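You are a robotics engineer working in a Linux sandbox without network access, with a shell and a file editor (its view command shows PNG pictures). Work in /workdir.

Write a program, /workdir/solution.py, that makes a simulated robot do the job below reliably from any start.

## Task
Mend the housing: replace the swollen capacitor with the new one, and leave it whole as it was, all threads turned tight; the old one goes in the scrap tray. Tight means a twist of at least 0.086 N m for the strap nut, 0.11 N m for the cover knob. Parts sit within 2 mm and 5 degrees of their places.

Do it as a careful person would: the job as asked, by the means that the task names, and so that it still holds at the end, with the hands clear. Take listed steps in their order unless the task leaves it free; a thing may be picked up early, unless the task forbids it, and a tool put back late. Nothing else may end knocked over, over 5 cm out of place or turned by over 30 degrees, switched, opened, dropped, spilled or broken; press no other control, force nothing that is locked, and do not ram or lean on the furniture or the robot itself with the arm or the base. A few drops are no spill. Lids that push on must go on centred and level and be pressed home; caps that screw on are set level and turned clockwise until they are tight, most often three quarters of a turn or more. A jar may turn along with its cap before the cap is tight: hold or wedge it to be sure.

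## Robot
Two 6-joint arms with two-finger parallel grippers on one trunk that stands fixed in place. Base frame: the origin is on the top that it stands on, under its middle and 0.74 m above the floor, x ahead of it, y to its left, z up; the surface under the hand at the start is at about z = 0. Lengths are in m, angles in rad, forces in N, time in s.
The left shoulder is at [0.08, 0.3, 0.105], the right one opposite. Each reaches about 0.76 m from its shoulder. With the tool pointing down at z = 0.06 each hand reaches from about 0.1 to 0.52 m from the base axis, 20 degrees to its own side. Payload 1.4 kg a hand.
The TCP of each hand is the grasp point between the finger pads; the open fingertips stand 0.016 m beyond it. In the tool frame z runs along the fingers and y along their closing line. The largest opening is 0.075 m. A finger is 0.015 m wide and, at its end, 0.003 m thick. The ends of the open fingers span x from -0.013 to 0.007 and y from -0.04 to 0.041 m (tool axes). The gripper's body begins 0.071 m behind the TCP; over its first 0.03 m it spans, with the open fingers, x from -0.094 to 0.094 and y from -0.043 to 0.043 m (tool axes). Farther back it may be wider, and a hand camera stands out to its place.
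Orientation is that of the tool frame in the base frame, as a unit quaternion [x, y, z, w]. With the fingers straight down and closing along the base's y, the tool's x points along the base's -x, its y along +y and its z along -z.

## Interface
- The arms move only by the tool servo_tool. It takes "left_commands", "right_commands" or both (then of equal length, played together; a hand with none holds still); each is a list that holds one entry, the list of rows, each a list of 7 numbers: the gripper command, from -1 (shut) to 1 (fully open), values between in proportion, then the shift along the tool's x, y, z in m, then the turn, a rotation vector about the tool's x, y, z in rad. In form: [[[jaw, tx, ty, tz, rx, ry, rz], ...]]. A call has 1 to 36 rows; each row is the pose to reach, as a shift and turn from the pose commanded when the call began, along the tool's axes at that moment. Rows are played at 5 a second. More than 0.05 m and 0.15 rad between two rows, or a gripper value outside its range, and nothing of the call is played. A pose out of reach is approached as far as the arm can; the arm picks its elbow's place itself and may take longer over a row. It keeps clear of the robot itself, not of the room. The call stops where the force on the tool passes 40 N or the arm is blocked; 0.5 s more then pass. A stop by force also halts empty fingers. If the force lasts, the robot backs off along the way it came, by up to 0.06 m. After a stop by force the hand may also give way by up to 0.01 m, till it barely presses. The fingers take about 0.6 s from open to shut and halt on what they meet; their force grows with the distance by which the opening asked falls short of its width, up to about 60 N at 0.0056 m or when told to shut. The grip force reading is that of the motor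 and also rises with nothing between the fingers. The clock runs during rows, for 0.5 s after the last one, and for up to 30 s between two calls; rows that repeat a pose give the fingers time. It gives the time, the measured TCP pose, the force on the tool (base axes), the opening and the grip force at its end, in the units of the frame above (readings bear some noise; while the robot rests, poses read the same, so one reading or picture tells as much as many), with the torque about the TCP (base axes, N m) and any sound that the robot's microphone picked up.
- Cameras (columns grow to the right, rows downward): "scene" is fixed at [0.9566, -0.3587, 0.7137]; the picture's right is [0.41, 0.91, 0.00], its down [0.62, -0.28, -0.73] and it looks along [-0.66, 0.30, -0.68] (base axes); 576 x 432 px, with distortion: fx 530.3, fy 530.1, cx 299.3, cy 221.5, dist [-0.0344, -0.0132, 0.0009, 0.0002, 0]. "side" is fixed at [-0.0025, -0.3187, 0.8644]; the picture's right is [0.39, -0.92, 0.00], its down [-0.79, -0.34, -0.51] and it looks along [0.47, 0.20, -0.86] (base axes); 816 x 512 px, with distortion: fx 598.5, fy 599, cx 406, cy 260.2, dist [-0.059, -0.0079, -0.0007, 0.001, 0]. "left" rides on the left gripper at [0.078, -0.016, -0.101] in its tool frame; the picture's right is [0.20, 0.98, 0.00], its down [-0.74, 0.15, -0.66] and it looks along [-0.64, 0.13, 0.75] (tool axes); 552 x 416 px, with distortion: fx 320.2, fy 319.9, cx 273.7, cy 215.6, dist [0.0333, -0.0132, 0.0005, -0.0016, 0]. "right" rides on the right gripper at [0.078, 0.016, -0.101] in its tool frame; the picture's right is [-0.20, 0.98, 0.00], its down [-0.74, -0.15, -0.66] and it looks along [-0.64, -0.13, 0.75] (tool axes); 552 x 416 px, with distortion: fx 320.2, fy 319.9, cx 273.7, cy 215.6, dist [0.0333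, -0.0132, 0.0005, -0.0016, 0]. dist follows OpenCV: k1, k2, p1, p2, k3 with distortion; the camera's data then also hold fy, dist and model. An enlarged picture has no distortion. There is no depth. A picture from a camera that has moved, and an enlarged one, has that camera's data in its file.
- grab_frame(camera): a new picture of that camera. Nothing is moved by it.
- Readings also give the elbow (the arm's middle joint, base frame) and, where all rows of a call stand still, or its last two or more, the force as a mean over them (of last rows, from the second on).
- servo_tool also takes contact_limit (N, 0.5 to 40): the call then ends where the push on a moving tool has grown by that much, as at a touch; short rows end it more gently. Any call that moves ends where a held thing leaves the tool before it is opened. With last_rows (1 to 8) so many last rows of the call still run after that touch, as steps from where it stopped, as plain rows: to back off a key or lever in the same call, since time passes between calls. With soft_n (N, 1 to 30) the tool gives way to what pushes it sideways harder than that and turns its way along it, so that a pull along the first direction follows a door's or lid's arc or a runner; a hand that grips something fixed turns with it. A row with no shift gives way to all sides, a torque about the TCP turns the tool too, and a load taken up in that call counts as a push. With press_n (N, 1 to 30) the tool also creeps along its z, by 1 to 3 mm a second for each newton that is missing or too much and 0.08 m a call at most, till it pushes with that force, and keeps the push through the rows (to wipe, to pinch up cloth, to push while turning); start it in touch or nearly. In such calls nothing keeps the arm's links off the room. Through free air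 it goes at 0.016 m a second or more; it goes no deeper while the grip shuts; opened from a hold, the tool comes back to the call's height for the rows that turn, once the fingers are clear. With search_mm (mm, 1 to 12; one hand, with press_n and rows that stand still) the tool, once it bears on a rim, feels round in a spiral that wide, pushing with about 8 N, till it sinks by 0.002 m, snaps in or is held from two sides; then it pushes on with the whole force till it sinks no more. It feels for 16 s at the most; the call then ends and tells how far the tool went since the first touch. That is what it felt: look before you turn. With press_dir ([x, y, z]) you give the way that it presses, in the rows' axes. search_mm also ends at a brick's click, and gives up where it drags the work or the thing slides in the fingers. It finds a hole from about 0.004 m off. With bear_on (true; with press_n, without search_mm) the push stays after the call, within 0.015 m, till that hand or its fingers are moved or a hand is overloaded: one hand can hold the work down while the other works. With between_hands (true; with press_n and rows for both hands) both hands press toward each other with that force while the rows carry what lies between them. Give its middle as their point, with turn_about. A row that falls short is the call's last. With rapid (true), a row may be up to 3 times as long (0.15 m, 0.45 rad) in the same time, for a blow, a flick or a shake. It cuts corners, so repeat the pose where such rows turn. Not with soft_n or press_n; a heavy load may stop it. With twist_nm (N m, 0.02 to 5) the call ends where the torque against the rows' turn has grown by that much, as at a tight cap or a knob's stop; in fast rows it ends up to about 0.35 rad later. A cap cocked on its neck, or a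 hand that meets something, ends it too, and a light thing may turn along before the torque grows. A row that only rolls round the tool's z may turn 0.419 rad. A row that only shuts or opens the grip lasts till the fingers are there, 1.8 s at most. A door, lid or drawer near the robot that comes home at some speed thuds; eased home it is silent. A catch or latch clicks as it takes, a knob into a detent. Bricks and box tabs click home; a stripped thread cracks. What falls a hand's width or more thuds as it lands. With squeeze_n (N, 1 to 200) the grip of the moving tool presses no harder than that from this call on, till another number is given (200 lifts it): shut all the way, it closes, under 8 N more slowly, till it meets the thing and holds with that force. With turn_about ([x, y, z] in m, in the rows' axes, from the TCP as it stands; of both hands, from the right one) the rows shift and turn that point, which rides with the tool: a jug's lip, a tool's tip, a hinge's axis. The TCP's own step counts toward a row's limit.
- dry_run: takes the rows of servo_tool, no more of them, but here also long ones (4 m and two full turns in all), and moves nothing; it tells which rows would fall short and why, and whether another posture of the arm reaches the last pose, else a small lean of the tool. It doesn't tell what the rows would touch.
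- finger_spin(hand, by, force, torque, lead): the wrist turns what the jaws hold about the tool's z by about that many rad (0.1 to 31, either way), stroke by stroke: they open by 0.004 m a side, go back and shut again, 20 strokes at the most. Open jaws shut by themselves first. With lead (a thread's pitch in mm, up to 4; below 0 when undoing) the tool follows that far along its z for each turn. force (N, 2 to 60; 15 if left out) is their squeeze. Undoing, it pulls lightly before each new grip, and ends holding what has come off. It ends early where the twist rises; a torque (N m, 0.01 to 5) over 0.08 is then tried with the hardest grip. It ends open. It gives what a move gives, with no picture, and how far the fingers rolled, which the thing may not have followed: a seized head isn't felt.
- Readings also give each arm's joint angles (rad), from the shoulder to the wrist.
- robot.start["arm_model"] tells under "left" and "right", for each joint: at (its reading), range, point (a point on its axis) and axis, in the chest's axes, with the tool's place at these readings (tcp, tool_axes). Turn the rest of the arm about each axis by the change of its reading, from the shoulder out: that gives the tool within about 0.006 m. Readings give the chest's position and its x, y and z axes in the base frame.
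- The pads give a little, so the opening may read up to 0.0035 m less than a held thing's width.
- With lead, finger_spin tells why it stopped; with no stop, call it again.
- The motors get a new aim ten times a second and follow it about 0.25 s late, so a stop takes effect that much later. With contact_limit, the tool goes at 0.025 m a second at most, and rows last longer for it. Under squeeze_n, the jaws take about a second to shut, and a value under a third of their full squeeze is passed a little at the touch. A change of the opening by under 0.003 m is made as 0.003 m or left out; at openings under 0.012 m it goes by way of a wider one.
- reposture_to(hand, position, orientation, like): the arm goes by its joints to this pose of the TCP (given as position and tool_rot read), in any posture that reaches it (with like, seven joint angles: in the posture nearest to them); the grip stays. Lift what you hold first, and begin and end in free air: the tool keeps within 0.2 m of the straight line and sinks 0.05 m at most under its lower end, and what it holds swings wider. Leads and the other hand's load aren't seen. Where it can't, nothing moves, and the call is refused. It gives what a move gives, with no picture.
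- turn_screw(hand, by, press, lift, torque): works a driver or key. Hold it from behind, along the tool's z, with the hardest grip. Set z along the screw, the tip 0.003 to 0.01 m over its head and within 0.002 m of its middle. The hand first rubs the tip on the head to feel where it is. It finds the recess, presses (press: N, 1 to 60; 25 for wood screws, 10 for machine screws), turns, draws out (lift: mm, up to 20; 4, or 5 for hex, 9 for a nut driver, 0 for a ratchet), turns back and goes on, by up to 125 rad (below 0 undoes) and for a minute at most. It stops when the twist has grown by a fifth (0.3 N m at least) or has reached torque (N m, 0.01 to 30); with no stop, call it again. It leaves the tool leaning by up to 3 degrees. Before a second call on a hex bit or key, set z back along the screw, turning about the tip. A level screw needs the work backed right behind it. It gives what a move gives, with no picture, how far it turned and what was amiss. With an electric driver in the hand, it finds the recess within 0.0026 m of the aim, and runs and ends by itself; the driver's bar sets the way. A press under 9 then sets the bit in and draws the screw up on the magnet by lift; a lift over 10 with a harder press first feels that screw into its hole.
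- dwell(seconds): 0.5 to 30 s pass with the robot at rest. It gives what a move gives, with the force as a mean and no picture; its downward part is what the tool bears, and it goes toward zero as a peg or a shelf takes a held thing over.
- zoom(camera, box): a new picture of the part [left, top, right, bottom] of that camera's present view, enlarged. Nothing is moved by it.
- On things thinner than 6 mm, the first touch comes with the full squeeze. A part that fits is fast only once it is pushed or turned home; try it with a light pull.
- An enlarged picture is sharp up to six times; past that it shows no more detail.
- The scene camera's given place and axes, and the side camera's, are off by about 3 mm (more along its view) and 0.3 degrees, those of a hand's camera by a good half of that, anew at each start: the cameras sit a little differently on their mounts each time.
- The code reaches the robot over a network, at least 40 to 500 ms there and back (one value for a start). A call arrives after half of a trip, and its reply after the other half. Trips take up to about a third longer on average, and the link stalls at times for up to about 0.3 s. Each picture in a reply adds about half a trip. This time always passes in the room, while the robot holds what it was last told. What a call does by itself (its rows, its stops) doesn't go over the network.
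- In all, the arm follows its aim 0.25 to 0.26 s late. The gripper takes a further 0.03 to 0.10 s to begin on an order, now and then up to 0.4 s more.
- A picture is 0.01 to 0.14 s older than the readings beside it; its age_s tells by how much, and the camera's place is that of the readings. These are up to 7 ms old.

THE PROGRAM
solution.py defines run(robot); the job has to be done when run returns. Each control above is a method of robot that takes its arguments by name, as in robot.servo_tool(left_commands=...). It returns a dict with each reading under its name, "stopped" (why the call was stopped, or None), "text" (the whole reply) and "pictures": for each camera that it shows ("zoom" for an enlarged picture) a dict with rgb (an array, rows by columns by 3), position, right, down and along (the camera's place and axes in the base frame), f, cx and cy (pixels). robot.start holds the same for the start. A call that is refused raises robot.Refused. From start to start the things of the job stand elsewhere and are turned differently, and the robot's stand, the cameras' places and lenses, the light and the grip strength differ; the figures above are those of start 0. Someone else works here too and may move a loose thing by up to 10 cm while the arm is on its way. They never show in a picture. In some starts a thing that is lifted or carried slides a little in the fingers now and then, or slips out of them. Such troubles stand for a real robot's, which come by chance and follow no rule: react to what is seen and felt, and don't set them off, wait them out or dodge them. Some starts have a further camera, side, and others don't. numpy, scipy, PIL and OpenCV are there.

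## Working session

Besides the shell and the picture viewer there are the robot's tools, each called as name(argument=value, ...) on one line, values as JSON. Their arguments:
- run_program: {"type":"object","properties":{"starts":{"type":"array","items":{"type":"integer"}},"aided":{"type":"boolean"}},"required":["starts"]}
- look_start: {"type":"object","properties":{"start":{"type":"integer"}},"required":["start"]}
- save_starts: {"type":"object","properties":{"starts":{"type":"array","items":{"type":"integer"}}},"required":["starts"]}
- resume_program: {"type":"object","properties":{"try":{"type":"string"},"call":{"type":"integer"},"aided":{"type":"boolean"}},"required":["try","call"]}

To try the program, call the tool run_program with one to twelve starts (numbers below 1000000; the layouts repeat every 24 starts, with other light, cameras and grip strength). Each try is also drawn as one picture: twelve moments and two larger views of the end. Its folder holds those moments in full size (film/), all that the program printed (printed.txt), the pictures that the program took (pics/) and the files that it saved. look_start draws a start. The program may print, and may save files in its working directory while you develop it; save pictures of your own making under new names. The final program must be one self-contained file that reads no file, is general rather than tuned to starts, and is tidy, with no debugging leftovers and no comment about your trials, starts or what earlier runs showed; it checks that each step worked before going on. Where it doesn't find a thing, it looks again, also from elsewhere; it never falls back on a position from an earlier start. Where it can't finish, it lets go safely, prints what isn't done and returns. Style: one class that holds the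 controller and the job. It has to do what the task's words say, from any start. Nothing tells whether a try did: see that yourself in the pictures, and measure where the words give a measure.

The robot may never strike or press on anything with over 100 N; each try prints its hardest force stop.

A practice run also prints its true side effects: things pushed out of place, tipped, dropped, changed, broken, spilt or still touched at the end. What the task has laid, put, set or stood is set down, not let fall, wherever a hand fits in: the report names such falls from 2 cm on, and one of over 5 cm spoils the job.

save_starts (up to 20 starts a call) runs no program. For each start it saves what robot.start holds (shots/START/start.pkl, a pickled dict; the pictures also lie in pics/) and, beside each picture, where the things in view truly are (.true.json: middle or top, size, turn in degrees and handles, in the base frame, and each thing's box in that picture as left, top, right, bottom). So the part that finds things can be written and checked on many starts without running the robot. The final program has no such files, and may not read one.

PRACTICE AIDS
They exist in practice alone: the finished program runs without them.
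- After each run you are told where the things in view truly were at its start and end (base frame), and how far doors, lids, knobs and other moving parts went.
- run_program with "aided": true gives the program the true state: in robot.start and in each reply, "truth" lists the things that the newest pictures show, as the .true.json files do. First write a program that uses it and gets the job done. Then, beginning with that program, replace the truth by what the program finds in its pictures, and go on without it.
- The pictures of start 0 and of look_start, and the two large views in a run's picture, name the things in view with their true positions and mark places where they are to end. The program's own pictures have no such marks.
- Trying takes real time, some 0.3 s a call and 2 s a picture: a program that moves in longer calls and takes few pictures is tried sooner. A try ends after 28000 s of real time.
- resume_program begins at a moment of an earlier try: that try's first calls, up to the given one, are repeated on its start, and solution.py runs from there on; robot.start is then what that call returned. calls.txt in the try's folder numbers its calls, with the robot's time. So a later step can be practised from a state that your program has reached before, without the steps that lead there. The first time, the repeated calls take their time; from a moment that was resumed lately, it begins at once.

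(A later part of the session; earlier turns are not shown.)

```bash
cd /workdir && cat src/d_parts.py
```

```text
# ------------------------------------------------------------------ the things of the job

# Each thing's frame lies under its middle as it stands upright. The housing's x runs along the strap.
STUDS = np.array([[-31.25, -31.25, 0], [31.25, -31.25, 0]]) * MM
SOCKET = STUDS.mean(0)
SWITCH = brick(-26.3, 28.2, 23.4, 19.4, 15, 32.2, 35.3 * DEG)
TERMINAL = brick(27.3, 28.3, 30.4, 14, 15, 27.4, -35.3 * DEG)
PLATE, STRAP_GRIP = brick(0, 0, 76, 14, 0, 2.4), brick(0, 0, 23.8, 11.7, 2.4, 13.5)
PLUG, CAN = brick(0, 0, 24, 10, 0, 7), brick(0, 0, 38, 20, 7, 37)
PLANK, RAILS = brick(0, 0, 120, 120, 0, 11), [brick(0, y, 38, 5, 11, 20) for y in (8, -8)]
CUP = [brick(*level(turn)[:2] * 61, 3.5, 17, 0, 58, turn) for turn in np.arange(24) * np.pi / 12]  # the cover's wall
SHEET = pose((0, -0.0965, 0.002), rot(EX * 60 * DEG))


def foot_outline(eye):
    return np.vstack([ring(EZ * 0.3 * MM, 70 * MM, eye, 150, 1, "near"),
                      ring(EZ * 10.6 * MM, 66.05 * MM, eye, 150, 1, "brow", 4.37 * MM)])


def cover_outline(eye):
    boss = np.vstack([barrel(14.05 * MM, 0.06, 71.75 * MM, eye, 48), ring(EZ * 71.75 * MM, 4.85 * MM, eye, 24, 1)])
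    boss = np.vstack([boss[boss[:, 2] > 0.0602], ring(EZ * 60 * MM, 14 * MM, eye, 40, 1, "near")])
    shell = unhidden(barrel(62.2 * MM, 0, 60.13 * MM, eye, 150, 7 * MM, 2.5 * MM), eye, [(0, 0, 0.014, 0.06, 0.072)])
    hole_shows = eye[2] < -0.01 and np.linalg.norm(eye[:2]) * 0.058 / (0.058 - eye[2]) < 0.052
    return np.vstack([shell, unhidden(boss, eye, [(0, 0, 0.0605, 0, 0.0555)]), ring(EZ * 58 * MM, 4.85 * MM, eye, 24 * hole_shows, 1)])


def closed_outline(eye):
    foot = unhidden(foot_outline(eye), eye, [(0, 0, 0.0605, 0, 0.0715), (0, 0, 0.0632, 0, 0.024)])
    dome = np.vstack([ring(EZ * 69.13 * MM, 55.19 * MM, eye, 150, 1, "brow", 7 * MM),
                      ring(EZ * 26.9 * MM, 64.9 * MM, eye, 150, 1, "near"), ring(EZ * 76 * MM, 14 * MM, eye, 40, 1, "near")])
    return np.vstack([foot, unhidden(dome, eye, [(0, 0, 0.0605, 0.016, 0.0715), (0, 0, 0.016, 0.082, 0.108)])])


def rim_outline(eye):
    return np.vstack([unhidden(foot_outline(eye), eye, [(0, 0, 0.0665, 0.02, 0.025)]),
                      ring(EZ * 23.4 * MM, 66 * MM, eye, 150, 1, "brow", MM),
                      ring(EZ * 23.35 * MM, 63 * MM, eye, 120, -1, "near"),
                      ring(EZ * 14.9 * MM, 62 * MM, eye, 120, -1, "far")])


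def open_outline(inside):
    """The open housing with these parts in it."""
    post = [(0, 0, 0.0048, 0.015, 0.0975)]
    pillars = [(x, y, 0.0054, 0.015, 0.055) for x, y, _ in STUDS]
    nuts = [(x, y, 0.0098, 0.057, 0.075) for k, (x, y, _) in enumerate(STUDS) if f"nut {k + 1}" in inside]
    loose = [brick(0, -31.25, 43, 25, 16, 56)] if any("capacitor" in name for name in inside) else []
    if "strap" in inside:
        loose += [brick(0, -31.25, 77, 15, 54.5, 58.5), brick(0, -31.25, 25.5, 13.5, 57, 70)]

    def shape(eye):
        blocks = np.vstack([block(*SWITCH, eye, 1, MM), block(*TERMINAL, eye, 0, 0.7 * MM, True),
                            ring(SWITCH[0][:3, 3] + 12.6 * MM * EZ, 3.8 * MM, eye, 16, -1, "far"),
                            oblong(SOCKET + 23.8 * MM * EZ, 0.038, 0.022, MM), oblong(SOCKET + 23.8 * MM * EZ, 0.025, 0.011, MM)])
        stem = np.vstack([flanks(CENTRE, 3.9 * MM, 0.025, 0.082, eye, 0, 2 * MM), flanks(CENTRE, 4.1 * MM, 0.087, 0.094, eye, 0, MM),
                          ring(EZ * 0.097, 3.1 * MM, eye, 16)])
        legs = np.vstack([part for stud in STUDS for part in (flanks(stud, 4.8 * MM, 0.025, 0.054, eye, 0, 2 * MM),
                          flanks(stud, 2.5 * MM, 0.059, 0.065, eye, 0, MM), ring(stud + 67.9 * MM * EZ, 1.5 * MM, eye, 12))])
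        parts = [unhidden(rim_outline(eye), eye, post + pillars + nuts, loose + [grown(SWITCH, MM), grown(TERMINAL, MM)]),
                 unhidden(blocks[blocks[:, 2] > 0.017], eye, post + pillars + nuts, loose),
                 unhidden(stem, eye, pillars + nuts, loose), unhidden(legs, eye, post + nuts, loose)]
        if "strap" in inside:
            parts.append(unhidden(block(pose(SOCKET + 55.3 * MM * EZ) @ STRAP_GRIP[0], STRAP_GRIP[1], eye, 0, MM), eye, post + nuts))
        return np.vstack(parts)
    return shape


def knob_outline(eye):
    bore = ring(CENTRE, 4.2 * MM, eye, 28 if eye[2] < -0.02 else 0)
    return np.vstack([barrel(12.2 * MM, 0, 17.7 * MM, eye, 48, 3.9 * MM), bore])


def nut_outline(eye):
    return np.vstack([barrel(8.55 * MM, 0, 11.85 * MM, eye, 40), ring(EZ * (11.85 * MM if eye[2] > 6 * MM else 0), 2.9 * MM, eye, 16)])


def strap_outline(eye):
    """The plate mirrors what is round it, so where it lies on the ground only those of its sides show well that are turned away."""
    sides, below = oblong(2.4 * MM * EZ, 0.076, 0.0135, 4 * MM, 2 * MM), eye[2] < -0.02
    plate = [sides[below | (((eye - sides[:, :3]) * sides[:, 6:9]).sum(1) < 0)]] + [ring((x, 0, 2.4 * MM), 2.95 * MM, eye, 24) for x in STUDS[:, 0]]
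    grip = unhidden(block(*STRAP_GRIP, eye, 0, 1.2 * MM, spacing=MM), eye, boxes=[grown(PLATE, 0.4 * MM)] * int(below))
    return np.vstack([unhidden(np.vstack(plate), eye, boxes=[grown(STRAP_GRIP, 0.4 * MM)] * int(not below)), grip])


def capacitor_outline(eye):
    plug = block(*PLUG, eye, 0, MM, spacing=MM)
    return np.vstack([unhidden(block(*CAN, eye, 0, 1.3 * MM), eye, boxes=[brick(0, 0, 25, 11, -0.5, 6.5)]),
                      unhidden(plug[plug[:, 2] < 6 * MM], eye, boxes=[grown(CAN, 0.4 * MM)])])


def tray_outline(eye):
    return np.vstack([block(*brick(0, 0, 130, 110, 0, 30), eye, 1, MM, spacing=3 * MM), oblong(0.03 * EZ, 0.124, 0.104, 8 * MM, 8 * MM)])


def board_outline(eye):
    return np.vstack([block(*PLANK, eye, 1, 0.7 * MM, spacing=3 * MM)] + [block(*rail, eye, 0, 0.5 * MM) for rail in RAILS])


def leaflet_marks():
    """Points on the leaflet's face, weighted by how dark its drawings make them."""
    x, y = np.meshgrid(np.linspace(-195, 195, 16), np.linspace(12, 285, 11))
    drawings = [(-152, 75, 37, 1), (50, 70, 44, 1), (151, 67, 45, 1), (-51, 38, 42, 0.5), (-152, 186, 40, 0.7),
                (-51, 186, 38, 0.5), (50, 186, 38, 0.4), (151, 186, 38, 0.35)]
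    dark = sum(depth * np.clip((radius - np.hypot(x - a, y - b)) / 14 + 0.5, 0, 1) for a, b, radius, depth in drawings)
    weights = (dark - cv2.GaussianBlur(dark, (0, 0), 1.6, borderType=cv2.BORDER_REFLECT)).ravel()
    return carry(SHEET, np.c_[x.ravel(), y.ravel(), 0 * weights] * MM), weights / weights.clip(0).sum()


def kind(outline, solids, colour=None, radii=(0, 0), period=0.0, **handling):
    """What a thing looks like: radii bound its patch of colour, period is the turn after which it looks the same (0: any)."""
    points = np.vstack([skin(solid, max(4 * MM, solid[1].max() / 7)) for solid in solids])
    return SimpleNamespace(outline=outline, solids=solids, colour=colour, radii=np.array(radii) * MM, period=period, skin=points,
                           middle=(points.min(0) + points.max(0)) / 2, size=np.ptp(points, axis=0), **handling)


def part(outline, solids, colour, radii, period, hold, waist, width, opening, squeeze, leans, entry, rest=0.0, pitch=0.0, twist=0.0):
    """A part of the housing, in mm: the heights at which it is held for fitting and when it lies tumbled, its width there, the height
    over its seat at which it first meets the housing, and that at which its thread begins. At the torque twist it counts as tight."""
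    shape = kind(outline, solids, colour, radii, period, hold=hold * MM, waist=waist * MM * EZ, width=width * MM, opening=opening * MM,
                 squeeze=squeeze, leans=leans, entry=entry * MM, rest=rest * MM, pitch=pitch * MM, twist=twist)
    shape.tilts = (0, 0.15, 0.3, 0.45) if shape.size[2] < 0.02 else (0,)  # those from which it settles upright
    return shape


HOUSING = kind(closed_outline, [drum(0, 0, 70, 0, 15), drum(0, 0, 4.2, 15, 97), SWITCH, TERMINAL, brick(0, -31.25, 38, 22, 15, 24)]
               + [drum(x, y, *rest) for x, y, _ in STUDS / MM for rest in ((4.8, 15, 55.3), (2.5, 55.3, 68))]
               + [brick(*level(turn)[:2] * 65, 5, 34, 15, 24, turn) for turn in np.arange(12) * np.pi / 6], "brown", (42, 95))
TRAY = kind(tray_outline, [brick(0, 0, 130, 110, 0, 4)] + [brick(x, 0, 3.5, 110, 0, 30) for x in (63.5, -63.5)]
            + [brick(0, y, 130, 3.5, 0, 30) for y in (53.5, -53.5)], "red", (36, 100), np.pi)
BOARD = kind(board_outline, [PLANK, *RAILS], "board", (36, 100), np.pi)
LEAFLET = kind(None, [(SHEET @ pose((0, 0.152, -0.005)), np.array([0.44, 0.325, 0.03])), brick(0, 45, 300, 120, 0, 150)])
COVER = part(cover_outline, [drum(0, 0, 62.2, 0, 56), drum(0, 0, 58, 56, 60), drum(0, 0, 14, 60, 72)], "brown", (36, 90), 0,
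             68.4, 68.4, 28, 50, 45, (0.3, 0.38, 0.46, 0.54), 81)
KNOB = part(knob_outline, [drum(0, 0, 12.5, 0, 18)], "brass", (7, 21), 0, 8.5, 8.7, 24, 34, 20, (0.22, 0.3, 0.12, 0.4), 9, 7.5, 1.25, 0.25)
NUT = part(nut_outline, [drum(0, 0, 8.7, 0, 12)], "brass", (5, 15), 0, 9.4, 7.7, 17, 24, 20, (0.22, 0.3, 0.12, 0.4), 10.3, 5.1, 0.8, 0.2)
STRAP = part(strap_outline, [PLATE, STRAP_GRIP], "red", (5, 19), np.pi, 8.7, 13.7, 23.5, 32, 25, (0.1, 0.2, 0.3, 0.0, 0.4), 12.6)
CAPACITOR = part(capacitor_outline, [PLUG, CAN], "blue", (9, 30), np.pi, 31, 24.7, 37.5, 42.5, 40, (0.1, 0.2, 0.3, 0.0, 0.4), 5.8)
SWOLLEN = SimpleNamespace(**{**vars(CAPACITOR), "colour": "soot"})

# The parts in the order in which they come off, with their seats in the housing.
PARTS = {"knob": (KNOB, 88 * MM * EZ), "cover": (COVER, 16 * MM * EZ), "nut 1": (NUT, STUDS[0] + 57.6 * MM * EZ),
         "nut 2": (NUT, STUDS[1] + 57.6 * MM * EZ), "strap": (STRAP, SOCKET + 55.3 * MM * EZ),
         "old capacitor": (SWOLLEN, SOCKET + 18 * MM * EZ), "new capacitor": (CAPACITOR, SOCKET + 18 * MM * EZ)}


def new_thing(name, kind, holder="table", local=None, sure=True):
    """A thing of the job; local is its place in the frame of its holder: the table, the housing or the hand."""
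    return SimpleNamespace(name=name, kind=kind, holder=holder, local=local, sure=sure, raised=0.0, turn=0.0, misses=0, doubts=0,
                           fallen=False)


def postures(kind):
    """The ways in which a part may lie, as rotations."""
    yaws = np.arange(0, 2 * np.pi, 15 * DEG)
    if kind.period:
        tilts = [rot(EX * tilt * DEG) for tilt in (70, 90, 110)] + [rot(EY * np.pi / 2)] * (kind is not STRAP)
        return [rot(EZ * yaw) @ tilt for tilt in tilts for yaw in yaws] + [rot(EZ * yaw) @ rot(EX * tilt) for tilt in (0, np.pi) for yaw in yaws[:12]]
    propped = [rot(EZ * yaw) @ rot(EX * tilt * DEG) for tilt in (14, 30, 164) for yaw in yaws[::3]] * (kind is COVER)
    return [np.eye(3)] + [rot(EZ * yaw) @ rot(EX * np.pi / 2) for yaw in yaws] + [rot(EX * np.pi)] * (kind is not NUT) + propped


def resting(kind, turn, spot):
    """The place in which a thing, turned this way, rests with its middle over a spot."""
    return pose(spot - np.r_[(turn @ kind.middle)[:2], (kind.skin @ turn[2]).min()], turn)


def find_posture(view, kind, place):
    """The best fit of a part that lies in any way on the same ground, and along the same line of sight, as at this place."""
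    pixel, ground, places = project(view, carry(place, kind.middle)), carry(place, kind.skin)[:, 2].min() * EZ, []
    for turn in postures(kind):
        middle = back_project(view, pixel, carry(resting(kind, turn, ground), kind.middle)[2])
        places.append(pose(middle - turn @ kind.middle, turn))
    spread, reaches = np.r_[0.01, 0.01, 0.006, 0.15, 0.15, 0.15], np.array([10, 6, 4, 2.5, 1.5] if kind is COVER else [3, 2, 1.5, 1, 0.7]) * MM
    erect, tumbled = ([place for place in places if (place[2, 2] > 0.99) == up] for up in (True, False))
    fits = [recognise(view, kind.outline, group, 0.3 * kind.size.max() + 0.004, spread, reaches, most) for group, most in ((erect, 6), (tumbled, 24))]
    return max(fits, key=lambda fit: (fit.count > 25) * (fit.support + 0.04 * (fit.place[2, 2] > 0.98)))


def find_overturned(view, kind, point):
    """The spot near a point at which a part's outline shows best, taking it to lie on its back."""
    turns = [rot(EZ * yaw) @ rot(EX * np.pi) for yaw in np.arange(0, kind.period, 12 * DEG)]
    places = [resting(kind, turn, spot) for spot in lattice(point, 0.08, 0.04) for turn in turns]
    fit = recognise(view, kind.outline, places, 0.022, np.r_[0.01, 0.01, 1e-3, 0.01, 0.01, 0.15], np.array([4, 3, 2, 1.5]) * MM, 16)
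    return fit.place[:3, 3] * (1, 1, 0)


def overturned(kind, place):
    """The place of a part that has been turned end over end about its middle."""
    return place @ pose(kind.middle, rot(EX * np.pi)) @ pose(-kind.middle)


def shows_underside(view, kind, place):
    """Whether a standing nut or the knob is upside down: a nut's underside has rays round the hole, and the knob's has the bore."""
    top = carry(place, kind.middle) + kind.middle
    if kind is KNOB:
        spread, reaches = np.r_[[MM] * 3, [1e-3] * 3], np.array([1.5, 1, 0.7]) * MM
        return fit_shape([view], lambda eye: ring(CENTRE, 4.5 * MM, eye, 28), pose(top), spread, reaches).support > 0.6
    face = np.array([[radius * level(turn) for radius in np.linspace(4.4, 6.8, 4) * MM] for turn in np.arange(64) * np.pi / 32])
    shades = sample(view.image, project(view, face + top)).mean((1, 2))
    return np.linalg.norm(np.fft.rfft(shades)[5:20]) / 32 > 0.04


def aligned(kind, place, like):
    """The same place of a symmetric thing, turned about its own axis so as to be most like another."""
    turn = heading(place[:3, :3].T @ like[:3, 0])
    return place @ upright(CENTRE, turn - wrap(turn, kind.period) if kind.period else turn)


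def squared(kind, local):
    """A part's place in the tool frame once the pads have pushed it into line between them."""
    closing = local[1, :3]
    if kind is COVER and abs(local[1, 3]) > 0.04:
        return local
    if kind.period or abs(closing[2]) > 0.7:
        index = np.abs(closing).argmax() if kind.period else 2
        axis = np.eye(3)[index] * np.sign(closing[index])
    else:
        axis = closing if kind is COVER else unit(closing * (1, 1, 0))
    turn = rot(np.cross(local[:3, :3] @ axis, EY)) @ local[:3, :3]
    centre = kind.middle if abs(closing[2]) > 0.7 else kind.hold * EZ
    return pose(carry(local, centre) * (1, 0, 1) - turn @ centre, turn)


def screened(shape, place, solids):
    """The shape of a thing at this place, less what these solids hide."""
    cylinders = [(*at[:2, 3], size[0], at[2, 3] - size[1] / 2, at[2, 3] + size[1] / 2) for at, size in solids if len(size) == 2]
    boxes = [grown(solid, MM) for solid in solids if len(solid[1]) == 3]
    return lambda eye: placed(inverse(place), unhidden(placed(place, shape(eye)), carry(place, eye), cylinders, boxes))


def masked(view, solids):
    """A copy of the view that is blind to these solids."""
    view = SimpleNamespace(**{**vars(view), "blind": view.blind.copy()})
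    for solid in solids:
        points = skin(solid, solid[1].max() / 2)
        points = points[carry(inverse(view.pose), points)[:, 2] > 0.02]
        if len(points):
            paint(view, view.blind, points)
    return view


def find_patches(views, kind, centre=(0.15, 0), reach=0.7, solids=()):
    """Places on the table or on these solids where a patch of the thing's colour and size shows, the likeliest first, with their scores."""
    points = grounded(lattice(centre, reach, kind.radii[0] / 2), solids)
    scores = sum(blob_scores(view, kind.colour, points + kind.middle[2] * EZ, *kind.radii) for view in views)
    return [(points[index], scores[index]) for index in peaks(points, scores, kind.radii[1], 0.15, 4)]


def find_flat(views, kind, *region):
    """The place of a large thing that stands flat on the table, or None."""
    best = 0.95, None
    for point, score in find_patches(views, kind, *region):
        fits = []
        for view in views:
            centre = point
            for reach in (0.036, 0.014):
                places = [upright(centre, yaw) for yaw in np.arange(0, kind.period or 0.1, 10 * DEG)]
                fits.append(recognise(view, kind.outline, places, reach, np.r_[0.02, 0.02, 1e-4, 1e-3, 1e-3, 0.2], np.array([6, 4, 3, 2]) * MM))
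                centre = fits[-1].place[:3, 3]
        fit = max(fits, key=lambda entry: entry.support * entry.count)
        best = max(best, (fit.support + 0.6 * score, flattened(fit.place)), key=lambda entry: entry[0])
    return best[1]


def within_edges(views, cells, marks):
    """Which cells of a square lattice lie within those sides of the table's rectangle that show in these views, round these marks."""
    side, points, slopes = int(len(cells) ** 0.5), [], []
    for view in views:
        pixels = project(view, cells)
        top = sample(view.image, pixels).reshape(side, side, 3)
        along_x, along_y = (cv2.Sobel(top, cv2.CV_32F, dx, 1 - dx) * 125 for dx in (0, 1))
        wood = cv2.dilate(sample(tint(view, "wood"), pixels).reshape(side, side), np.ones((5, 5)))
        edges = (cv2.Canny(along_y.astype(np.int16), along_x.astype(np.int16), 55, 80, L2gradient=True) * wood).ravel() > 127
        edges &= in_sight(view, pixels, 8)
        points.append(cells[edges])
        slopes.append(np.stack([along_x, along_y], -1).reshape(-1, 3, 2)[edges])
    points, slopes = np.vstack(points), np.vstack(slopes)

    def longest(turn):
        out = level(turn)
        across = np.linalg.norm(slopes @ out[:2], axis=1) > 0.96 * np.linalg.norm(slopes, axis=(1, 2))
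        steps = np.arange((marks @ out).max() + 0.03, 1.1, 0.003)
        lengths = np.convolve(np.histogram(points[across] @ out, steps)[0], (1, 1, 1), "same") * 0.005 / np.abs(out).max()
        return lengths.max(), out, steps[lengths.argmax()] + 0.005

    rectangles = ([longest(turn + count * np.pi / 2) for count in range(4)] for turn in np.arange(0, np.pi / 2, 0.4 * DEG))
    sides = max(rectangles, key=lambda lines: sum(length ** 2 for length, _, _ in lines))
    return np.all([(cells @ out < limit) | (length < 0.25) for length, out, limit in sides], axis=0)


def find_leaflet(views, housing):
    """The place of the leaflet, whose face is turned toward the housing, or None."""
    marks, weights = leaflet_marks()
    points, yaws = lattice(housing, 0.54, 0.03), np.arange(0, 2 * np.pi, 9 * DEG)
    offsets = housing[:2] - points[:, :2]
    ahead, aside = offsets @ np.array([np.sin(yaws), -np.cos(yaws)]), offsets @ np.array([np.cos(yaws), np.sin(yaws)])
    scores = sum(pattern_scores(view, marks, weights, points, yaws) for view in views) * ((ahead > 0.17) & (np.abs(aside) < 0.3))
    best = 0.32, None
    for index in peaks(points, scores.max(1), 0.05, 0.1, 8):
        point, yaw = points[index], yaws[scores[index].argmax()]
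        for step in (0.008, 0.003):
            near, turns = lattice(point, 4 * step, step), yaw + np.arange(-4, 5) * 5 * step
            fine = sum(pattern_scores(view, marks, weights, near, turns) for view in views)
            point, yaw = near[fine.max(1).argmax()], turns[fine.max(0).argmax()]
        best = max(best, (fine.max(), upright(point, yaw)), key=lambda entry: entry[0])
    return best[1]
```

```bash
cd /workdir && cat src/h_skills.py | sed -n 1,340p
```

```text
    # -------------------------------------------------------------- taking and leaving things

    def grasp(self, thing, width):
        """Shut the fingers on a thing and check that it is there; a thing that lies tumbled may be caught askew."""
        place, size = self.place(thing), thing.kind.size
        self.set_jaw(squeeze_n=thing.kind.squeeze)
        thing.square = abs(self.gap() - width) < 0.002 + 0.04 * width
        if not (thing.square or not self.standing(thing) and min(0.8 * size.min(), 0.7 * width) < self.gap() < np.linalg.norm(size)):
            self.missed(thing, width)
        local = inverse(self.tool()) @ place
        thing.width, thing.local = self.gap(), squared(thing.kind, local) if thing.square else local
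        thing.holder, self.held = "hand", thing

    def missed(self, thing, width):
        """Draw back from a thing that the fingers did not get hold of."""
        self.set_jaw(min(WIDE, max(self.gap(), width) + 0.007))
        if thing.holder == "housing":
            self.rise(HOVER)
            self.sight_seated(thing)
        else:
            thing.sure = False
            self.draw_back(self.backing(self.tool()))
        raise Mishap(f"the fingers missed the {thing.name}")

    def release(self, holder, place, opening):
        self.slide(self.tool())
        self.held.holder, self.held.local, self.held = holder, place, None
        if place[2, 2] > 0.99:
            self.barred = []
        self.set_jaw(opening)

    def lose(self, thing):
        """Note that a thing has fallen from where it was."""
        thing.local, thing.holder, thing.sure, thing.fallen = flattened(self.place(thing)), "table", False, True
        self.held = None

    def pick(self, thing, goal, width, opening):
        """Pick a thing up from the table, following it with the camera on the way down."""
        self.set_jaw(opening)
        self.travel(shifted(goal, self.backing(goal)))
        for share, reach in ((0.45, 0.014), (0.0, 0.006)):
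            before = self.place(thing)
            if not self.sight(thing, reach) and thing.doubts < 2:
                thing.sure, thing.doubts = False, thing.doubts + 1
                raise Mishap(f"the {thing.name} is not where it was")
            middle, turn = carry(before, thing.kind.middle), difference(self.place(thing), before)[3:]
            if np.linalg.norm(turn * (1, 1, 0.6)) > 0.25:
                raise Mishap(f"the {thing.name} lies otherwise than it seemed")
            goal = shifted(about(middle, turn[2]) @ goal, self.middle(thing) - middle)
            aim = self.within_reach(goal)
            self.slide(shifted(aim, share * self.backing(aim)), 0.008)
        below, tolerance = (0.012, 3 * MM) if self.reach(aim[:3, 3]) > 0.55 and not self.standing(thing) else (0.0, 0.5 * MM)
        for _ in range(4):
            if self.off(aim, below) > tolerance:
                self.settle(shifted(aim, -below / 6 * EZ), 0.7 * MM, 1)
        thing.doubts, standing, blocked = 0, self.standing(thing), self.off(aim, below) > 0.006
        if blocked or not standing:
            self.barred.append(self.joints())
        if blocked:
            self.missed(thing, width)
        self.grasp(thing, width)
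        self.barred = [] if standing else self.barred[:-1]
        self.draw_back(self.within_reach(shifted(self.tool(), self.backing(aim)))[:3, 3] - self.tool()[:3, 3])

    def set_down(self, plan, floor=0.0):
        """Lower the held thing until it bears on the floor, in the first pose that the plan gives for its grip, and let go."""
        thing = self.held
        opening = thing.width + (0.022 if thing.kind is COVER else 0.012)
        goal = self.approach(plan(inverse(thing.local), opening), self.backing)
        if goal is None:
            self.barred = []
            raise Mishap(f"there is no place to leave the {thing.name}")
        before = thing.local
        seen = self.sight_held()
        if np.linalg.norm(difference(thing.local, before)[3:]) > 2 * DEG and (goal @ before)[2, 2] > 0.99:
            goal = self.approach([*islice(plan(inverse(thing.local), opening), 1), goal], self.backing)
        goal = shifted(goal, (floor - carry(goal @ thing.local, thing.kind.skin)[:, 2].min()) * EZ)
        self.slide(shifted(goal, 0.012 * EZ), 0.015)
        heights = (self.press(goal, depth, 0.004) + depth for depth in (0.004, 0.009, 0.014))
        bears = any(height > 0.0025 for height in heights)
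        if not bears or self.tool()[2, 3] > goal[2, 3] + 0.01 + 0.004 * len(self.barred):
            self.bare &= np.linalg.norm((self.cells - goal[:3, 3])[:, :2], axis=1) > (0.05 if bears else 0.09)
            self.barred.append(self.joints())
            self.draw_back(self.backing(goal))
            raise Mishap(f"the {thing.name} did not come to rest on the table")
        place = self.place(thing)
        if seen and place[2, 2] > np.cos(thing.kind.tilts[-1] + 0.14):
            place = shifted(flattened(place), carry(place, thing.kind.skin)[:, 2].min() * EZ)
        self.release("table", place, opening)
        thing.sure = seen
        self.draw_back(self.backing(goal))

    def park(self):
        """Leave the held thing upright on the table, if possible where the camera will see it as the hand comes back."""
        thing = self.held
        spots, solids = self.spots(thing, self.middle(thing)), self.obstacles(thing)

        def plan(grip, opening):
            for goal in self.landings(thing, grip, EZ, spots[:20], opening):
                if self.unscreened(goal, carry(goal @ inverse(grip), thing.kind.middle), solids):
                    yield goal
            yield from self.standings(thing, grip, spots, opening)
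            yield from self.landings(thing, grip, -grip[:3, 2], spots, opening)

        self.set_down(plan)

    def standing(self, thing):
        return thing.local[2, 2] > 0.9999

    def first_grip(self, thing):
        """The best way to pick up a thing as it lies, with nothing else between the fingers; in a tight place they may brush its neighbours."""
        others, grips = self.obstacles(thing), self.rough_grips(thing)
        hollow = thing.kind is COVER and thing.local[2, 2] < -0.8
        solids = others + ([(thing.local @ place, size) for place, size in CUP] if hollow else self.solids(thing))
        uprights = [(place, size) for place, size in others if place[2, 3] > 0.02]
        floor = min(0.0, carry(self.place(thing), thing.kind.skin)[:, 2].min()) + 2.5 * MM
        for margin, elbow, share in ((2 * MM, 0.55, 1), (MM, 0.0, 1), (0.5 * MM, 0.0, 0.55), (-1.5 * MM, 0.0, 0.45), (-3 * MM, 0.0, 0.45)):
            for goal, width, opening in grips:
                opening = width + share * (opening - width)
                if (self.access(goal, self.backing(goal), opening, solids, margin, floor, elbow)
                        and clearance(carry(goal, self.hand_points(width)), others) > min(margin, -MM)
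                        and all(clearance(carry(goal, self.hand_points(part * width)), uprights) > min(margin, 0) for part in (0, 0.5))):
                    return goal, width, opening
        if self.barred:
            self.barred = []
            return self.first_grip(thing)
        thing.sure = False
        raise Mishap(f"the {thing.name} lies where the hand cannot take it")

    def fitting_grip(self, thing):
        """A pose in which the hand can take a standing part so as to fit it, and the turn that it will have on its seat; or None."""
        place, kind, solids = self.place(thing), thing.kind, self.obstacles(thing)
        leans = self.turning_range(thing)[:1] if kind.pitch else None
        goals = [goal for goal in self.holds(thing, place, leans)
                 if self.access(goal, self.backing(goal), kind.opening, solids, 2 * MM, place[2, 3] + 2 * MM, 0.4)]
        goals.sort(key=lambda goal: not self.unscreened(goal, self.middle(thing), solids))
        return next(((goal, turn) for turn, goal in product((0, np.pi) if kind.period else ROLLS, goals) if kind.pitch
                     or self.fits_seat(thing, self.home(thing) @ upright(CENTRE, turn) @ inverse(place) @ goal)), None)

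    def righting(self, thing):
        """A plan for leaving a thing upright where the hand can take it again, or else lying so that it can be stood up."""
        spots, solids, kind = self.spots(thing, self.housing()[:3, 3]), self.obstacles(thing), thing.kind
        up = self.place(thing)[2, :3]
        back = (up if abs(up[2]) < 0.7 else -thing.local[2, :3]) * (1, 1, 0)
        sides = sorted((EY, -EY) + (EX, -EX) * (kind is not STRAP), key=lambda axis: -axis @ back)[:2] if kind.period else [unit(back)]

        def plan(grip, opening):
            for goal in self.standings(thing, grip, spots, opening, 0.006) if thing.square or len(kind.tilts) > 1 else ():
                holds = self.holds(thing, flattened(goal @ inverse(grip)), (0.2,))
                if any(abs(wrap(facing(hold) - self.outward(hold[:3, 3]))) < 1.75
                       and self.access(hold, self.backing(hold), kind.opening, solids, 0.008) for hold in holds):
                    yield goal
            for side in sides:
                awkward, toward = [], unit(np.cross(side, np.cross(side, grip[:3, 2])))
                for tilt in (0, -0.2) if kind is COVER else (0, 0.2, 0.42) + (0.92,) * (kind is STRAP):
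                    for goal in self.landings(thing, grip, unit(side + np.tan(tilt) * toward), spots, opening):
                        place = goal @ inverse(grip)
                        waist = carry(place, kind.waist) + 0.008 * EZ
                        steep, plumb = tip_at(waist, heading(-place[:3, 2]), 51 * DEG), tip_at(waist, heading(place[:3, 2]))
                        turn = max(1.1, abs(wrap(facing(steep) - self.outward(steep[:3, 3]))))
                        room = next((room for room in (0.02, 0.008) if self.access(steep, self.backing(steep), opening, solids, room)), 0)
                        if turn == 1.1 and room == 0.02:
                            yield goal
                        else:
                            cost = -20 * room if room else 0.4 if self.access(plumb, self.backing(plumb), opening, solids, 0.008, elbow=0.4) else 1.2
                            awkward.append((turn + abs(tilt) + cost, goal))
                yield from (goal for _, goal in sorted(awkward, key=lambda option: option[0]))
            yield from self.landings(thing, grip, -grip[:3, 2], spots, opening)
        return plan

    def stand_up(self, thing, handy):
        """See to it that a thing stands upright where handy finds a use for it, and give what that finds."""
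        for _ in range(8):
            if not self.held:
                if not thing.sure:
                    self.locate(thing)
                if thing.kind.pitch and thing.fallen and self.standing(thing):
                    self.check_face(thing)
                if self.standing(thing) and (found := handy(thing)):
                    return found
                self.pick(thing, *self.first_grip(thing))
                self.sight_held()
            self.set_down(self.righting(thing))
            thing.sure = thing.sure and self.sight(thing)
        raise Mishap(f"the {thing.name} does not stay upright")

    def fetch(self, thing):
        """Pick a part up from the table in a grip with which it can be fitted."""
        goal, thing.turn = self.stand_up(thing, self.fitting_grip)
        self.pick(thing, goal, thing.kind.width, thing.kind.opening + 0.004)

    # -------------------------------------------------------------- working in the housing

    def reach_into(self, thing, aim):
        """Bring the open fingers round a part of the housing, never pushing on where they land on something; aim gives their pose."""
        self.set_jaw(thing.kind.opening)
        self.travel(shifted(aim(), HOVER * EZ))
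        for _ in range(4):
            self.check_housing()
            self.slide(shifted(aim(), 0.014 * EZ), 0.01)
            self.settle(shifted(aim(), 0.014 * EZ), 0.7 * MM, 2)
            if self.press(aim(), 0, 0.005) < 0.003:
                return self.settle(aim(), tries=2)
            self.rise(HOVER - 0.005)
        raise Mishap(f"the fingers do not get round the {thing.name}")

    def draw_out(self, thing):
        """Lift the held part straight off its seat, pulling harder step by step if it sticks."""
        start = self.tool()
        clear = self.home(thing)[2, 3] + thing.kind.entry + 0.008 - self.place(thing)[2, 3]
        for pull, pace in ((0.012, 0.003), (0.017, 0.05), (0.022, 0.05), (0.027, 0.05)):
            self.slide(self.within_reach(shifted(start, pull * EZ)), pace, bound=True)
            if self.tool()[2, 3] > start[2, 3] + 0.007:
                return self.rise(max(start[2, 3] + clear - self.tool()[2, 3], 0.003))
        self.slide(start, bound=True)
        self.release("housing", thing.seat, thing.kind.opening)
        raise Mishap(f"the {thing.name} does not come off")

    def lift_off(self, thing):
        goal = next((goal for goal in self.holds(thing, self.home(thing)) if self.fits_seat(thing, goal)), None)
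        if goal is None:
            raise Unfinished(f"the hand cannot get at the {thing.name}")
        grip = inverse(self.housing()) @ goal
        self.reach_into(thing, lambda: self.housing() @ grip)
        self.grasp(thing, thing.kind.width)
        self.draw_out(thing)

    def stroke(self, thing, grip, start, end, rise, pull=0.0, arch=0.0, step=0.27, **options):
        """Turn the hand round a thread from one yaw to another, holding its part at grip and following its rise."""
        axis, count = self.place_on_thread(thing), int(abs(end - start) / step) + 1
        steps = [(share, arch * min(1, 4 * share, 4 - 4 * share)) for share in np.linspace(0, 1, count + 1)[1:]]
        steps += [(1, pull / 2), (1, pull)] if pull else []
        poses = [upright(axis + (share * rise + extra) * EZ, start + share * (end - start)) @ grip for share, extra in steps]
        return self.follow(poses, **({"rapid": True} if step > 0.14 else {}), **options)

    def regrip(self, thing, grip, yaw, look):
        """Bring the open fingers round a nut or the knob at this yaw, for the next stroke."""
        def aim():
            return upright(self.place_on_thread(thing), yaw) @ grip

        if self.off(upright(self.place_on_thread(thing), self.hand_yaw()) @ grip) < 0.008:
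            self.stroke(thing, grip, self.hand_yaw(), yaw, 0, arch=0.004, jaw=jaw_for(thing.kind.opening))
            if self.off(aim()) < 0.004:
                if look:
                    self.check_housing()
                self.settle(aim(), MM, 1)
                if self.off(aim()) < 0.003:
                    return
            self.rise(HOVER)
        self.reach_into(thing, aim)

    def place_on_thread(self, thing):
        return self.home(thing)[:3, 3] + thing.raised * EZ

    def unscrew(self, thing):
        """Turn a nut or the knob until it comes off in the fingers."""
        kind = thing.kind
        lean, first, last = self.turning_range(thing)
        grip, rise = tip_at(kind.hold * EZ, 0, lean), kind.pitch * (last - first) / (2 * np.pi)
        for count in range(int(3 * kind.rest / rise)):
            self.regrip(thing, grip, first, count % 4 == 1)
            pull = 0.006 * (thing.raised + rise > 0.55 * kind.rest)
            self.stroke(thing, grip, first, last, rise, pull, jaw=-1.0, bound=True, squeeze_n=kind.squeeze)
            if self.gap() < 0.7 * kind.width:
                self.missed(thing, kind.width)
            thing.raised = min(thing.raised + rise, kind.rest)
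            if pull and self.comes_up(upright(self.place_on_thread(thing), last) @ grip):
                thing.holder, thing.local, thing.width, thing.square, self.held = "hand", inverse(grip), self.gap(), True, thing
                return self.draw_out(thing)
        raise Unfinished(f"the {thing.name} does not come loose")

    def comes_up(self, goal):
        """Whether the hand, which pulls lightly at a part on its thread, has risen from goal; in doubt it pulls a little harder."""
        height = self.tool()[2, 3] - goal[2, 3]
        if 1.7 * MM < height < 4.5 * MM:
            height = self.press(goal, -0.01)
            if height < 4.5 * MM:
                self.press(goal, 0)
        return height >= 4.5 * MM

    def take_off(self, thing):
        if thing.holder == "housing":
            (self.unscrew if thing.kind.pitch else self.lift_off)(thing)
        if thing.holder == "hand":
            self.park()
        elif thing.fallen:
            self.stand_up(thing, self.out_of_the_way)
        if not (self.closed() or self.yaw_known):
            self.study_housing()

    def out_of_the_way(self, thing):
        return np.linalg.norm((self.middle(thing) - self.housing()[:3, 3])[:2]) > 0.078 + thing.kind.size[0] / 2

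    def scrap(self, thing):
        """Pull the old capacitor and set it down in the tray."""
        tray = self.things["tray"]
        if thing.holder == "housing":
            self.lift_off(thing)
        elif thing.holder == "table":
            self.locate(thing)
            if self.in_tray(thing):
                return
            self.pick(thing, *self.first_grip(thing))
        self.locate(tray)
        self.set_down(self.binning(thing), 0.004)
        self.reserved.pop(thing.name, None)

    def in_tray(self, thing):
        return (np.abs(carry(inverse(self.place(self.things["tray"])), self.middle(thing))[:2]) < (0.06, 0.05)).all()

    def binning(self, thing):
        """A plan for leaving a capacitor in the tray, as squarely on one of its faces and as near the middle as the arm can."""
        tray = self.things["tray"]
        offsets = sorted(([x, y, 0.004] for x in np.linspace(-0.032, 0.032, 5) for y in np.linspace(-0.022, 0.022, 3)), key=np.linalg.norm)
        walls = self.solids(tray)[1:]

        def plan(grip, opening):
            face = min(np.vstack([np.eye(3), -np.eye(3)]), key=lambda axis: axis @ grip[:3, 2])
            for tilt in np.r_[np.arange(0, 1.3, 0.15), -0.2, -0.4, -0.6]:
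                up = np.cos(tilt) * face + np.sin(tilt) * unit(np.cross(face, np.cross(face, grip[:3, 0])))
                for goal in self.landings(thing, grip, up, carry(self.place(tray), offsets), opening, 0.006):
                    if clearance(carry(goal @ inverse(grip), thing.kind.skin), walls) > 0.008:
                        yield goal
        return plan

    def seat(self, thing, aim, rests):
        """Lower the held part onto its seat, feeling round for it; aim gives the part's place, rests whether it has got there."""
        kind, taken = thing.kind, thing.local
        over = (kind.entry + 0.006) * EZ
        self.travel(shifted(aim() @ inverse(thing.local), over + 0.002 * EZ))
        for count in range(3 if kind is COVER else 7):
            if count % 2 == 0:
                view = self.look(self.place(thing)[:3, 3] * (1, 1, 0) + 0.05 * EZ, 0.075) if kind is not COVER else None
                if not self.sight_held() or thing.local[:3, 2] @ taken[:3, 2] < np.cos(15 * DEG):
                    break
                if view and not self.sight_housing(view=view):
                    self.check_housing()
            goal = aim() @ inverse(thing.local)
            if count:
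```

```bash
cd /workdir && cat src/h_skills.py | sed -n 340,660p
```

```text
            if count:
                thing.misses += 1
                goal = shifted(goal, PROBES[thing.misses % len(PROBES)] * (1.1 * MM if kind is CAPACITOR else 1.5 * MM))
            if self.straight(goal) is None:
                break
            self.slide(shifted(goal, over - 0.003 * EZ), 0.005)
            self.settle(shifted(goal, over - 0.003 * EZ), 0.35 * MM)
            if rests(goal):
                return
            self.slide(shifted(self.tool(), (goal[2, 3] - self.tool()[2, 3]) * EZ + over), 0.008, bound=True)
        self.park()
        if kind.pitch and thing.fallen and self.standing(thing):
            thing.local = overturned(kind, thing.local)
        raise Mishap(f"the {thing.name} does not go onto its seat")

    def press(self, goal, depth, pace=0.003):
        """Push down to this depth under goal, and give the height over goal at which the hand comes to rest."""
        self.slide(shifted(goal, -depth * EZ), pace, bound=True)
        return self.tool()[2, 3] - goal[2, 3]

    def plug_in(self, goal):
        """Press the capacitor into its socket; tells whether it has snapped in or holds against a light pull."""
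        self.sounds = ""
        height = self.press(goal, 0.007)
        if height > CAPACITOR.entry + 0.4 * MM or height > CAPACITOR.entry - MM and self.press(goal, 0.013) > height - MM:
            return False
        if self.press(goal, 0.022) < 2.5 * MM and "snap" in self.sounds:
            return True
        return self.press(goal, 0.03) < 2.5 * MM and ("snap" in self.sounds or self.press(goal, -0.007) < 0.003)

    def hang_on(self, goal):
        """Lower the strap over its studs; tells whether it lies on the pillars."""
        return self.press(goal, -0.007) < STRAP.entry - 2.2 * MM and self.press(goal, 0.003) < 1.8 * MM

    def close(self, goal):
        """Lower the cover over the post, and rock it about the post in a spiral until its skirt finds the rim; tells whether it did."""
        if self.press(goal, -0.03, 0.01) > 0.034 or self.press(goal, -0.014, 0.005) > 0.018:
            return False
        boss, light = carry(self.home(self.held), COVER.hold * EZ), shifted(goal, MM * EZ)
        self.press(light, 0)
        for turns in np.split(np.sqrt(np.arange(1, 85) * 7.0), 6):
            if self.tool()[2, 3] < goal[2, 3] + 3.2 * MM:
                break
            self.follow([pose(boss, rot(0.13 * DEG * turn * level(turn))) @ pose(-boss) @ light for turn in turns], bound=True)
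        return self.press(goal, 0.003) < 2.8 * MM

    def fit(self, thing):
        """Put the held capacitor, strap or cover in its place."""
        rests = self.plug_in if thing.kind is CAPACITOR else self.hang_on if thing.kind is STRAP else self.close
        self.seat(thing, lambda: self.home(thing) @ upright(CENTRE, thing.turn), rests)
        self.release("housing", thing.seat, thing.kind.opening)

    def start_thread(self, thing):
        """Set the held nut or knob on its thread and turn it until the thread holds it."""
        kind = thing.kind
        _, first, last = self.turning_range(thing)

        def aim():
            return upright(self.home(thing)[:3, 3], last - facing(inverse(thing.local)))

        def rests(goal):
            height = self.press(shifted(goal, kind.rest * EZ), 0.003)
            if height > 0.003 or np.linalg.norm((self.tool() - goal)[:2, 3]) > 0.004:
                return False
            thing.raised = kind.rest + height
            start = self.hand_yaw()
            grip = inverse(upright(self.place_on_thread(thing), start)) @ self.tool()
            thing.holder, thing.local, held, self.held = "housing", thing.seat, thing.local, None
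            self.stroke(thing, shifted(grip, -0.002 * EZ), start, first, 0, 0.009, bound=True)
            thing.holder, thing.local, self.held = "hand", held, thing
            if self.tool()[2, 3] < (self.place_on_thread(thing) + grip[:3, 3])[2] + 0.0035:
                return True
            self.slide(shifted(self.tool(), 0.005 * EZ))
            self.stroke(thing, shifted(grip, 0.012 * EZ), first, last, 0)
            return False

        self.seat(thing, aim, rests)
        thing.raised = kind.rest - kind.pitch * (last - first) / (2 * np.pi)
        self.release("housing", thing.seat, kind.opening)

    def resists(self, thing, grip, yaw, squeeze):
        """Turn a thread on from this yaw in short steps until it bears its full twist; tells whether it does."""
        self.set_jaw(squeeze_n=squeeze)
        if self.gap() < 0.7 * thing.kind.width:
            self.missed(thing, thing.kind.width)
        for start in yaw - 0.12 * np.arange(9):
            self.stroke(thing, grip, start, start - 0.12, 0, step=0.1, bound=True)
            if -self.value("wrist_torque") @ self.tool()[:3, 2] > thing.kind.twist:
                return True
        return False

    def tighten(self, thing):
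        """Turn a nut or the knob down until a twist stops the hand, and then on until it is felt to be tight."""
        kind = thing.kind
        lean, first, last = self.turning_range(thing)
        grip, hard, stopped = tip_at(kind.hold * EZ, 0, lean), 0, None
        for count in range(int(3 * kind.rest / kind.pitch * 2 * np.pi / (last - first))):
            self.regrip(thing, grip, last, count % 4 == 1)
            squeeze = 40 if hard < 5 else 60
            if stopped:
                if self.resists(thing, grip, last, squeeze):
                    return self.set_jaw(kind.opening)
                stopped = None
            else:
                drop = min(thing.raised, kind.pitch * (last - first) / (2 * np.pi))
                loose = thing.raised - drop > 0.8 * kind.pitch
                options = dict(squeeze_n=kind.squeeze) if loose else dict(squeeze_n=squeeze, step=0.135, twist_nm=0.7 * kind.twist)
                stopped = self.stroke(thing, grip, last, first, -drop, jaw=-1.0, bound=True, **options) or hard > 6
                if self.gap() < 0.7 * kind.width:
                    self.missed(thing, kind.width)
            thing.raised = max(0.0, thing.raised - kind.pitch * (last - self.hand_yaw()) / (2 * np.pi))
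            hard += not thing.raised
        raise Unfinished(f"the {thing.name} does not get tight")

    def put_on(self, thing):
        """Fit a part, and take it off again for another try if it is seen not to sit right."""
        if thing.holder != "housing":
            self.fetch(thing)
            (self.start_thread if thing.kind.pitch else self.fit)(thing)
        if thing.kind.pitch:
            self.tighten(thing)
        self.rise(HOVER)
        height, tilt = self.sight_seated(thing)
        if height > 2.5 * MM or tilt > 5 * DEG:
            thing.raised = min(max(height, 0.0), thing.kind.rest)
            self.take_off(thing)
            raise Mishap(f"the {thing.name} did not sit right")
        self.reserved.pop(thing.name, None)

    # -------------------------------------------------------------- the whole job

    def lookouts(self):
        """High poses of the hand from which its camera overlooks the table."""
        base = self.arm.points[0] * (1, 1, 0)
        inward = -np.sign(base[1])
        goals = (self.steepest(base + 0.28 * level(inward * turn) + 0.4 * EZ, roll) for turn in (0.0, 0.9, -0.9, 1.7) for roll in (1.8, -1.8))
        return (goal for goal in goals if goal is not None)

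    def take_stock(self):
        """Find the things, moving the arms out of the way and looking from the hands where some are hidden."""
        views = self.room_views()
        missing = self.survey(views)
        near = self.middle(self.things["housing"]) if "housing" in self.things else CENTRE
        for self.arm in sorted(self.arms.values(), key=lambda arm: self.reach(near, arm)):
            for goal in self.lookouts() if missing else ():
                self.travel(goal)
                missing = self.survey(self.room_views()) and self.survey([self.look()])
                if not missing:
                    break
        if set(missing) - {"leaflet"}:
            raise Unfinished(f"not found: {', '.join(missing)}")
        self.map_table(views)

    def choose_arm(self):
        """Take the arm that reaches everything best, and put the other out of its way."""
        points = np.array([self.middle(self.things[name]) for name in ("housing", "tray", "new capacitor")])
        arm, idle = sorted(self.arms.values(), key=lambda arm: (self.reach(points, arm) * (1.55, 1.03, 1)).max())
        hand = self.read_pose(idle)[:3, 3]
        if np.linalg.norm((points - hand)[:, :2], axis=1).min() < 0.27 and self.reach(points, idle).min() < 0.33:
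            self.arm = idle
            turn = max(np.linspace(-1.6, 1.6, 9), key=lambda turn: np.linalg.norm(points - idle.points[0] - 0.25 * level(turn), axis=1).min())
            self.travel(self.steepest(idle.points[0] * (1, 1, 0) + 0.25 * level(turn) + 0.32 * EZ))
        self.arm = arm
        housing = self.things["housing"]
        arm.guess[SITE] = arm.fix[SITE] = (*housing.local[:2, 3], 0)
        housing.holder, housing.local = "housing", np.eye(4)
        for name, (kind, seat) in PARTS.items():
            self.things.setdefault(name, new_thing(name, kind, "housing", pose(seat))).seat = pose(seat)

    def study_housing(self):
        """Look at the housing from several sides, which shows how the arm's readings err."""
        found, camera_known = 0, self.arm.lens_shift.any()
        self.set_jaw(WIDE)
        for rolls in ((0, 0.4, -0.4), (1.2, 0.8, 0.4), (-1.2, -0.8, -0.4), (0, 0.4, -0.4)):
            point = self.housing()[:3, 3] + (0.06 if found < 3 else 0.045) * EZ
            goal = next((goal for roll in rolls for goal in self.vantages(point, 0.1, [roll])), None)
            if goal is not None:
                self.travel(goal)
                camera_known = camera_known or self.find_camera()
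                found += self.sight_housing(0.04 if found < 2 else 0.012)
        if found < 2:
            self.things["housing"].sure = False
            raise Mishap("the housing is not where it was")

    def find_housing(self):
        """Find the housing again after it has been moved."""
        self.withdraw()
        self.scan_housing(self.room_views())
        if self.held:
            self.park()
        self.set_jaw(WIDE)
        self.approach(self.vantages(self.housing()[:3, 3] + 0.06 * EZ, 0.15))
        self.scan_housing([self.look()])
        self.things["housing"].sure = True
        self.study_housing()

    def recoil(self):
        """Let go of what is fixed, and lift the hand clear of where it was at work."""
        if not self.held and self.arm.jaw < 0 and self.gap() > (self.arm.jaw + 1) * WIDE / 2 + 0.003:
            self.set_jaw(self.gap() + 0.007)
        if self.tool()[2, 3] < 0.125:
            self.rise(HOVER)

    def attempt(self, step, *arguments):
        """Do a step, and do it again after a mishap."""
        self.barred = []
        for count in range(12):
            try:
                if count:
                    self.recoil()
                if "housing" in self.things and not self.things["housing"].sure:
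                    self.find_housing()
                return step(*arguments)
            except Mishap as mishap:
                print(f"Trying again: {mishap}.")
                reason = mishap
        raise Unfinished(reason)

    def reserve(self):
        """Keep room for the hand at the tray and for the cover on the table."""
        old, cover = self.things["old capacitor"], self.things["cover"]
        goal = next(self.binning(old)(tip_at(CAPACITOR.hold * EZ, np.pi / 2, 0.1), 0.05), None)
        if goal is not None:
            self.reserved[old.name] = carry(goal, self.hand_points(0.05)), []
        for spot in self.spots(cover, self.housing()[:3, 3])[:1]:
            self.reserved[cover.name] = np.zeros((0, 3)), self.solids(cover, pose(spot))

    def withdraw(self):
        """Take the hand up and away from everything."""
        base = self.arm.points[0] * (1, 1, 0)
        self.travel(self.steepest(base + 0.25 * level(self.outward(self.tool()[:3, 3])) + 0.22 * EZ))

    def find_spare(self, thing):
        """Find the new capacitor, and make sure of the board on or beside which it lies."""
        self.locate(thing)
        board = self.things.get("board") or new_thing("board", BOARD, sure=False)
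        for count in range(2):
            if board.sure or count and self.approach(self.vantages(self.middle(board), 0.15)) is None:
                break
            view = self.look()
            feet = self.patches(board, view, self.middle(thing), 0.13)[:2]
            if not any(self.sight_flat(board, view, 0.04, foot) for foot in feet) and feet:
                if board.local is None or np.linalg.norm(self.middle(board) - feet[0]) > 0.05:
                    board.local = upright(feet[0])
            if board.local is None:
                break
            self.things["board"] = board

    def pull_board(self, board, thing):
        """Pull the board a little nearer by its rails, together with the thing that lies on it."""
        rails = carry(board.local, 0.0205 * EZ)
        out, opening = self.outward(rails), 0.036
        yaw = out + wrap(heading(board.local[:3, 0]) - out, np.pi)
        goals = (tip_at(rails - short * level(yaw), yaw + skew, lean)
                 for skew, short, lean in product((0, 0.15, -0.15, 0.3, -0.3), (0.004, 0.012), np.arange(0.94, 0.7, -0.04)))
        goal = next((goal for goal in goals if self.access(goal, self.backing(goal), opening, self.obstacles(), 0.5 * MM, elbow=0.6)), None)
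        if goal is None:
            return
        self.set_jaw(opening)
        self.travel(shifted(goal, self.backing(goal)))
        self.slide(goal, 0.008)
        self.settle(shifted(goal, -2 * MM * EZ), 2 * MM)
        self.set_jaw(squeeze_n=20)
        if self.gap() > 0.015:
            start = self.tool()
            self.slide(shifted(start, -min(self.leeway, self.reach(self.middle(thing)) - FAR + 0.018) * level(out)), 0.004)
            shift = (self.tool() - start)[:3, 3] * (1, 1, 0)
            board.local, thing.local = shifted(board.local, shift), shifted(thing.local, shift)
            self.leeway -= np.linalg.norm(shift)
        thing.sure = False
        self.set_jaw(opening)
        self.draw_back(self.backing(goal))

    def prepare(self):
        """Share out the room on the table, and stand the new capacitor ready."""
        new, board = self.things["new capacitor"], self.things.get("board")
        for _ in range(2):
            if board and self.leeway > 0.01 and self.reach(self.middle(new)) > FAR and distances(self.middle(new)[None], self.solids(board)[0]) < 0.018:
                self.pull_board(board, new)
        self.map_table(self.room_views())
        self.reserve()
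        self.stand_up(new, lambda thing: self.reach(self.middle(thing)) < 0.45)
        holds = self.holds(new, self.place(new), (0.1,))
        self.reserved[new.name] = np.vstack([carry(hold, self.hand_points(0.05)) for hold in holds]), []

    def steps(self):
        names = list(PARTS)[:5]
        return ([("find the things", self.take_stock), ("choose an arm", self.choose_arm), ("measure the housing", self.study_housing),
                 ("find the new capacitor", self.find_spare, "new capacitor"), ("stand the new capacitor ready", self.prepare)]
                + [(f"take the {name} off", self.take_off, name) for name in names]
                + [("put the old capacitor in the tray", self.scrap, "old capacitor")]
                + [(f"fit the {name}", self.put_on, name) for name in ["new capacitor"] + names[::-1]] + [("clear the hands", self.withdraw)])

    def give_up(self):
        """Leave what is held, and take the hand away."""
        for step in [self.recoil, self.park] * 3 + [self.withdraw]:
            with suppress(Unfinished, Mishap, self.robot.Refused):
                if self.held or step != self.park:
                    step()

    def mend(self):
        steps = self.steps()
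        for index, (_, step, *names) in enumerate(steps):
            try:
                self.attempt(step, *(self.things[name] for name in names))
            except (Unfinished, self.robot.Refused) as reason:
                self.give_up()
                print(f"Stopped: {reason}. Not done: {'; '.join(words for words, *_ in steps[index:])}.")
                return
        print("The capacitor is replaced and the housing is closed and tight.")


def run(robot):
    Job(robot).mend()
```

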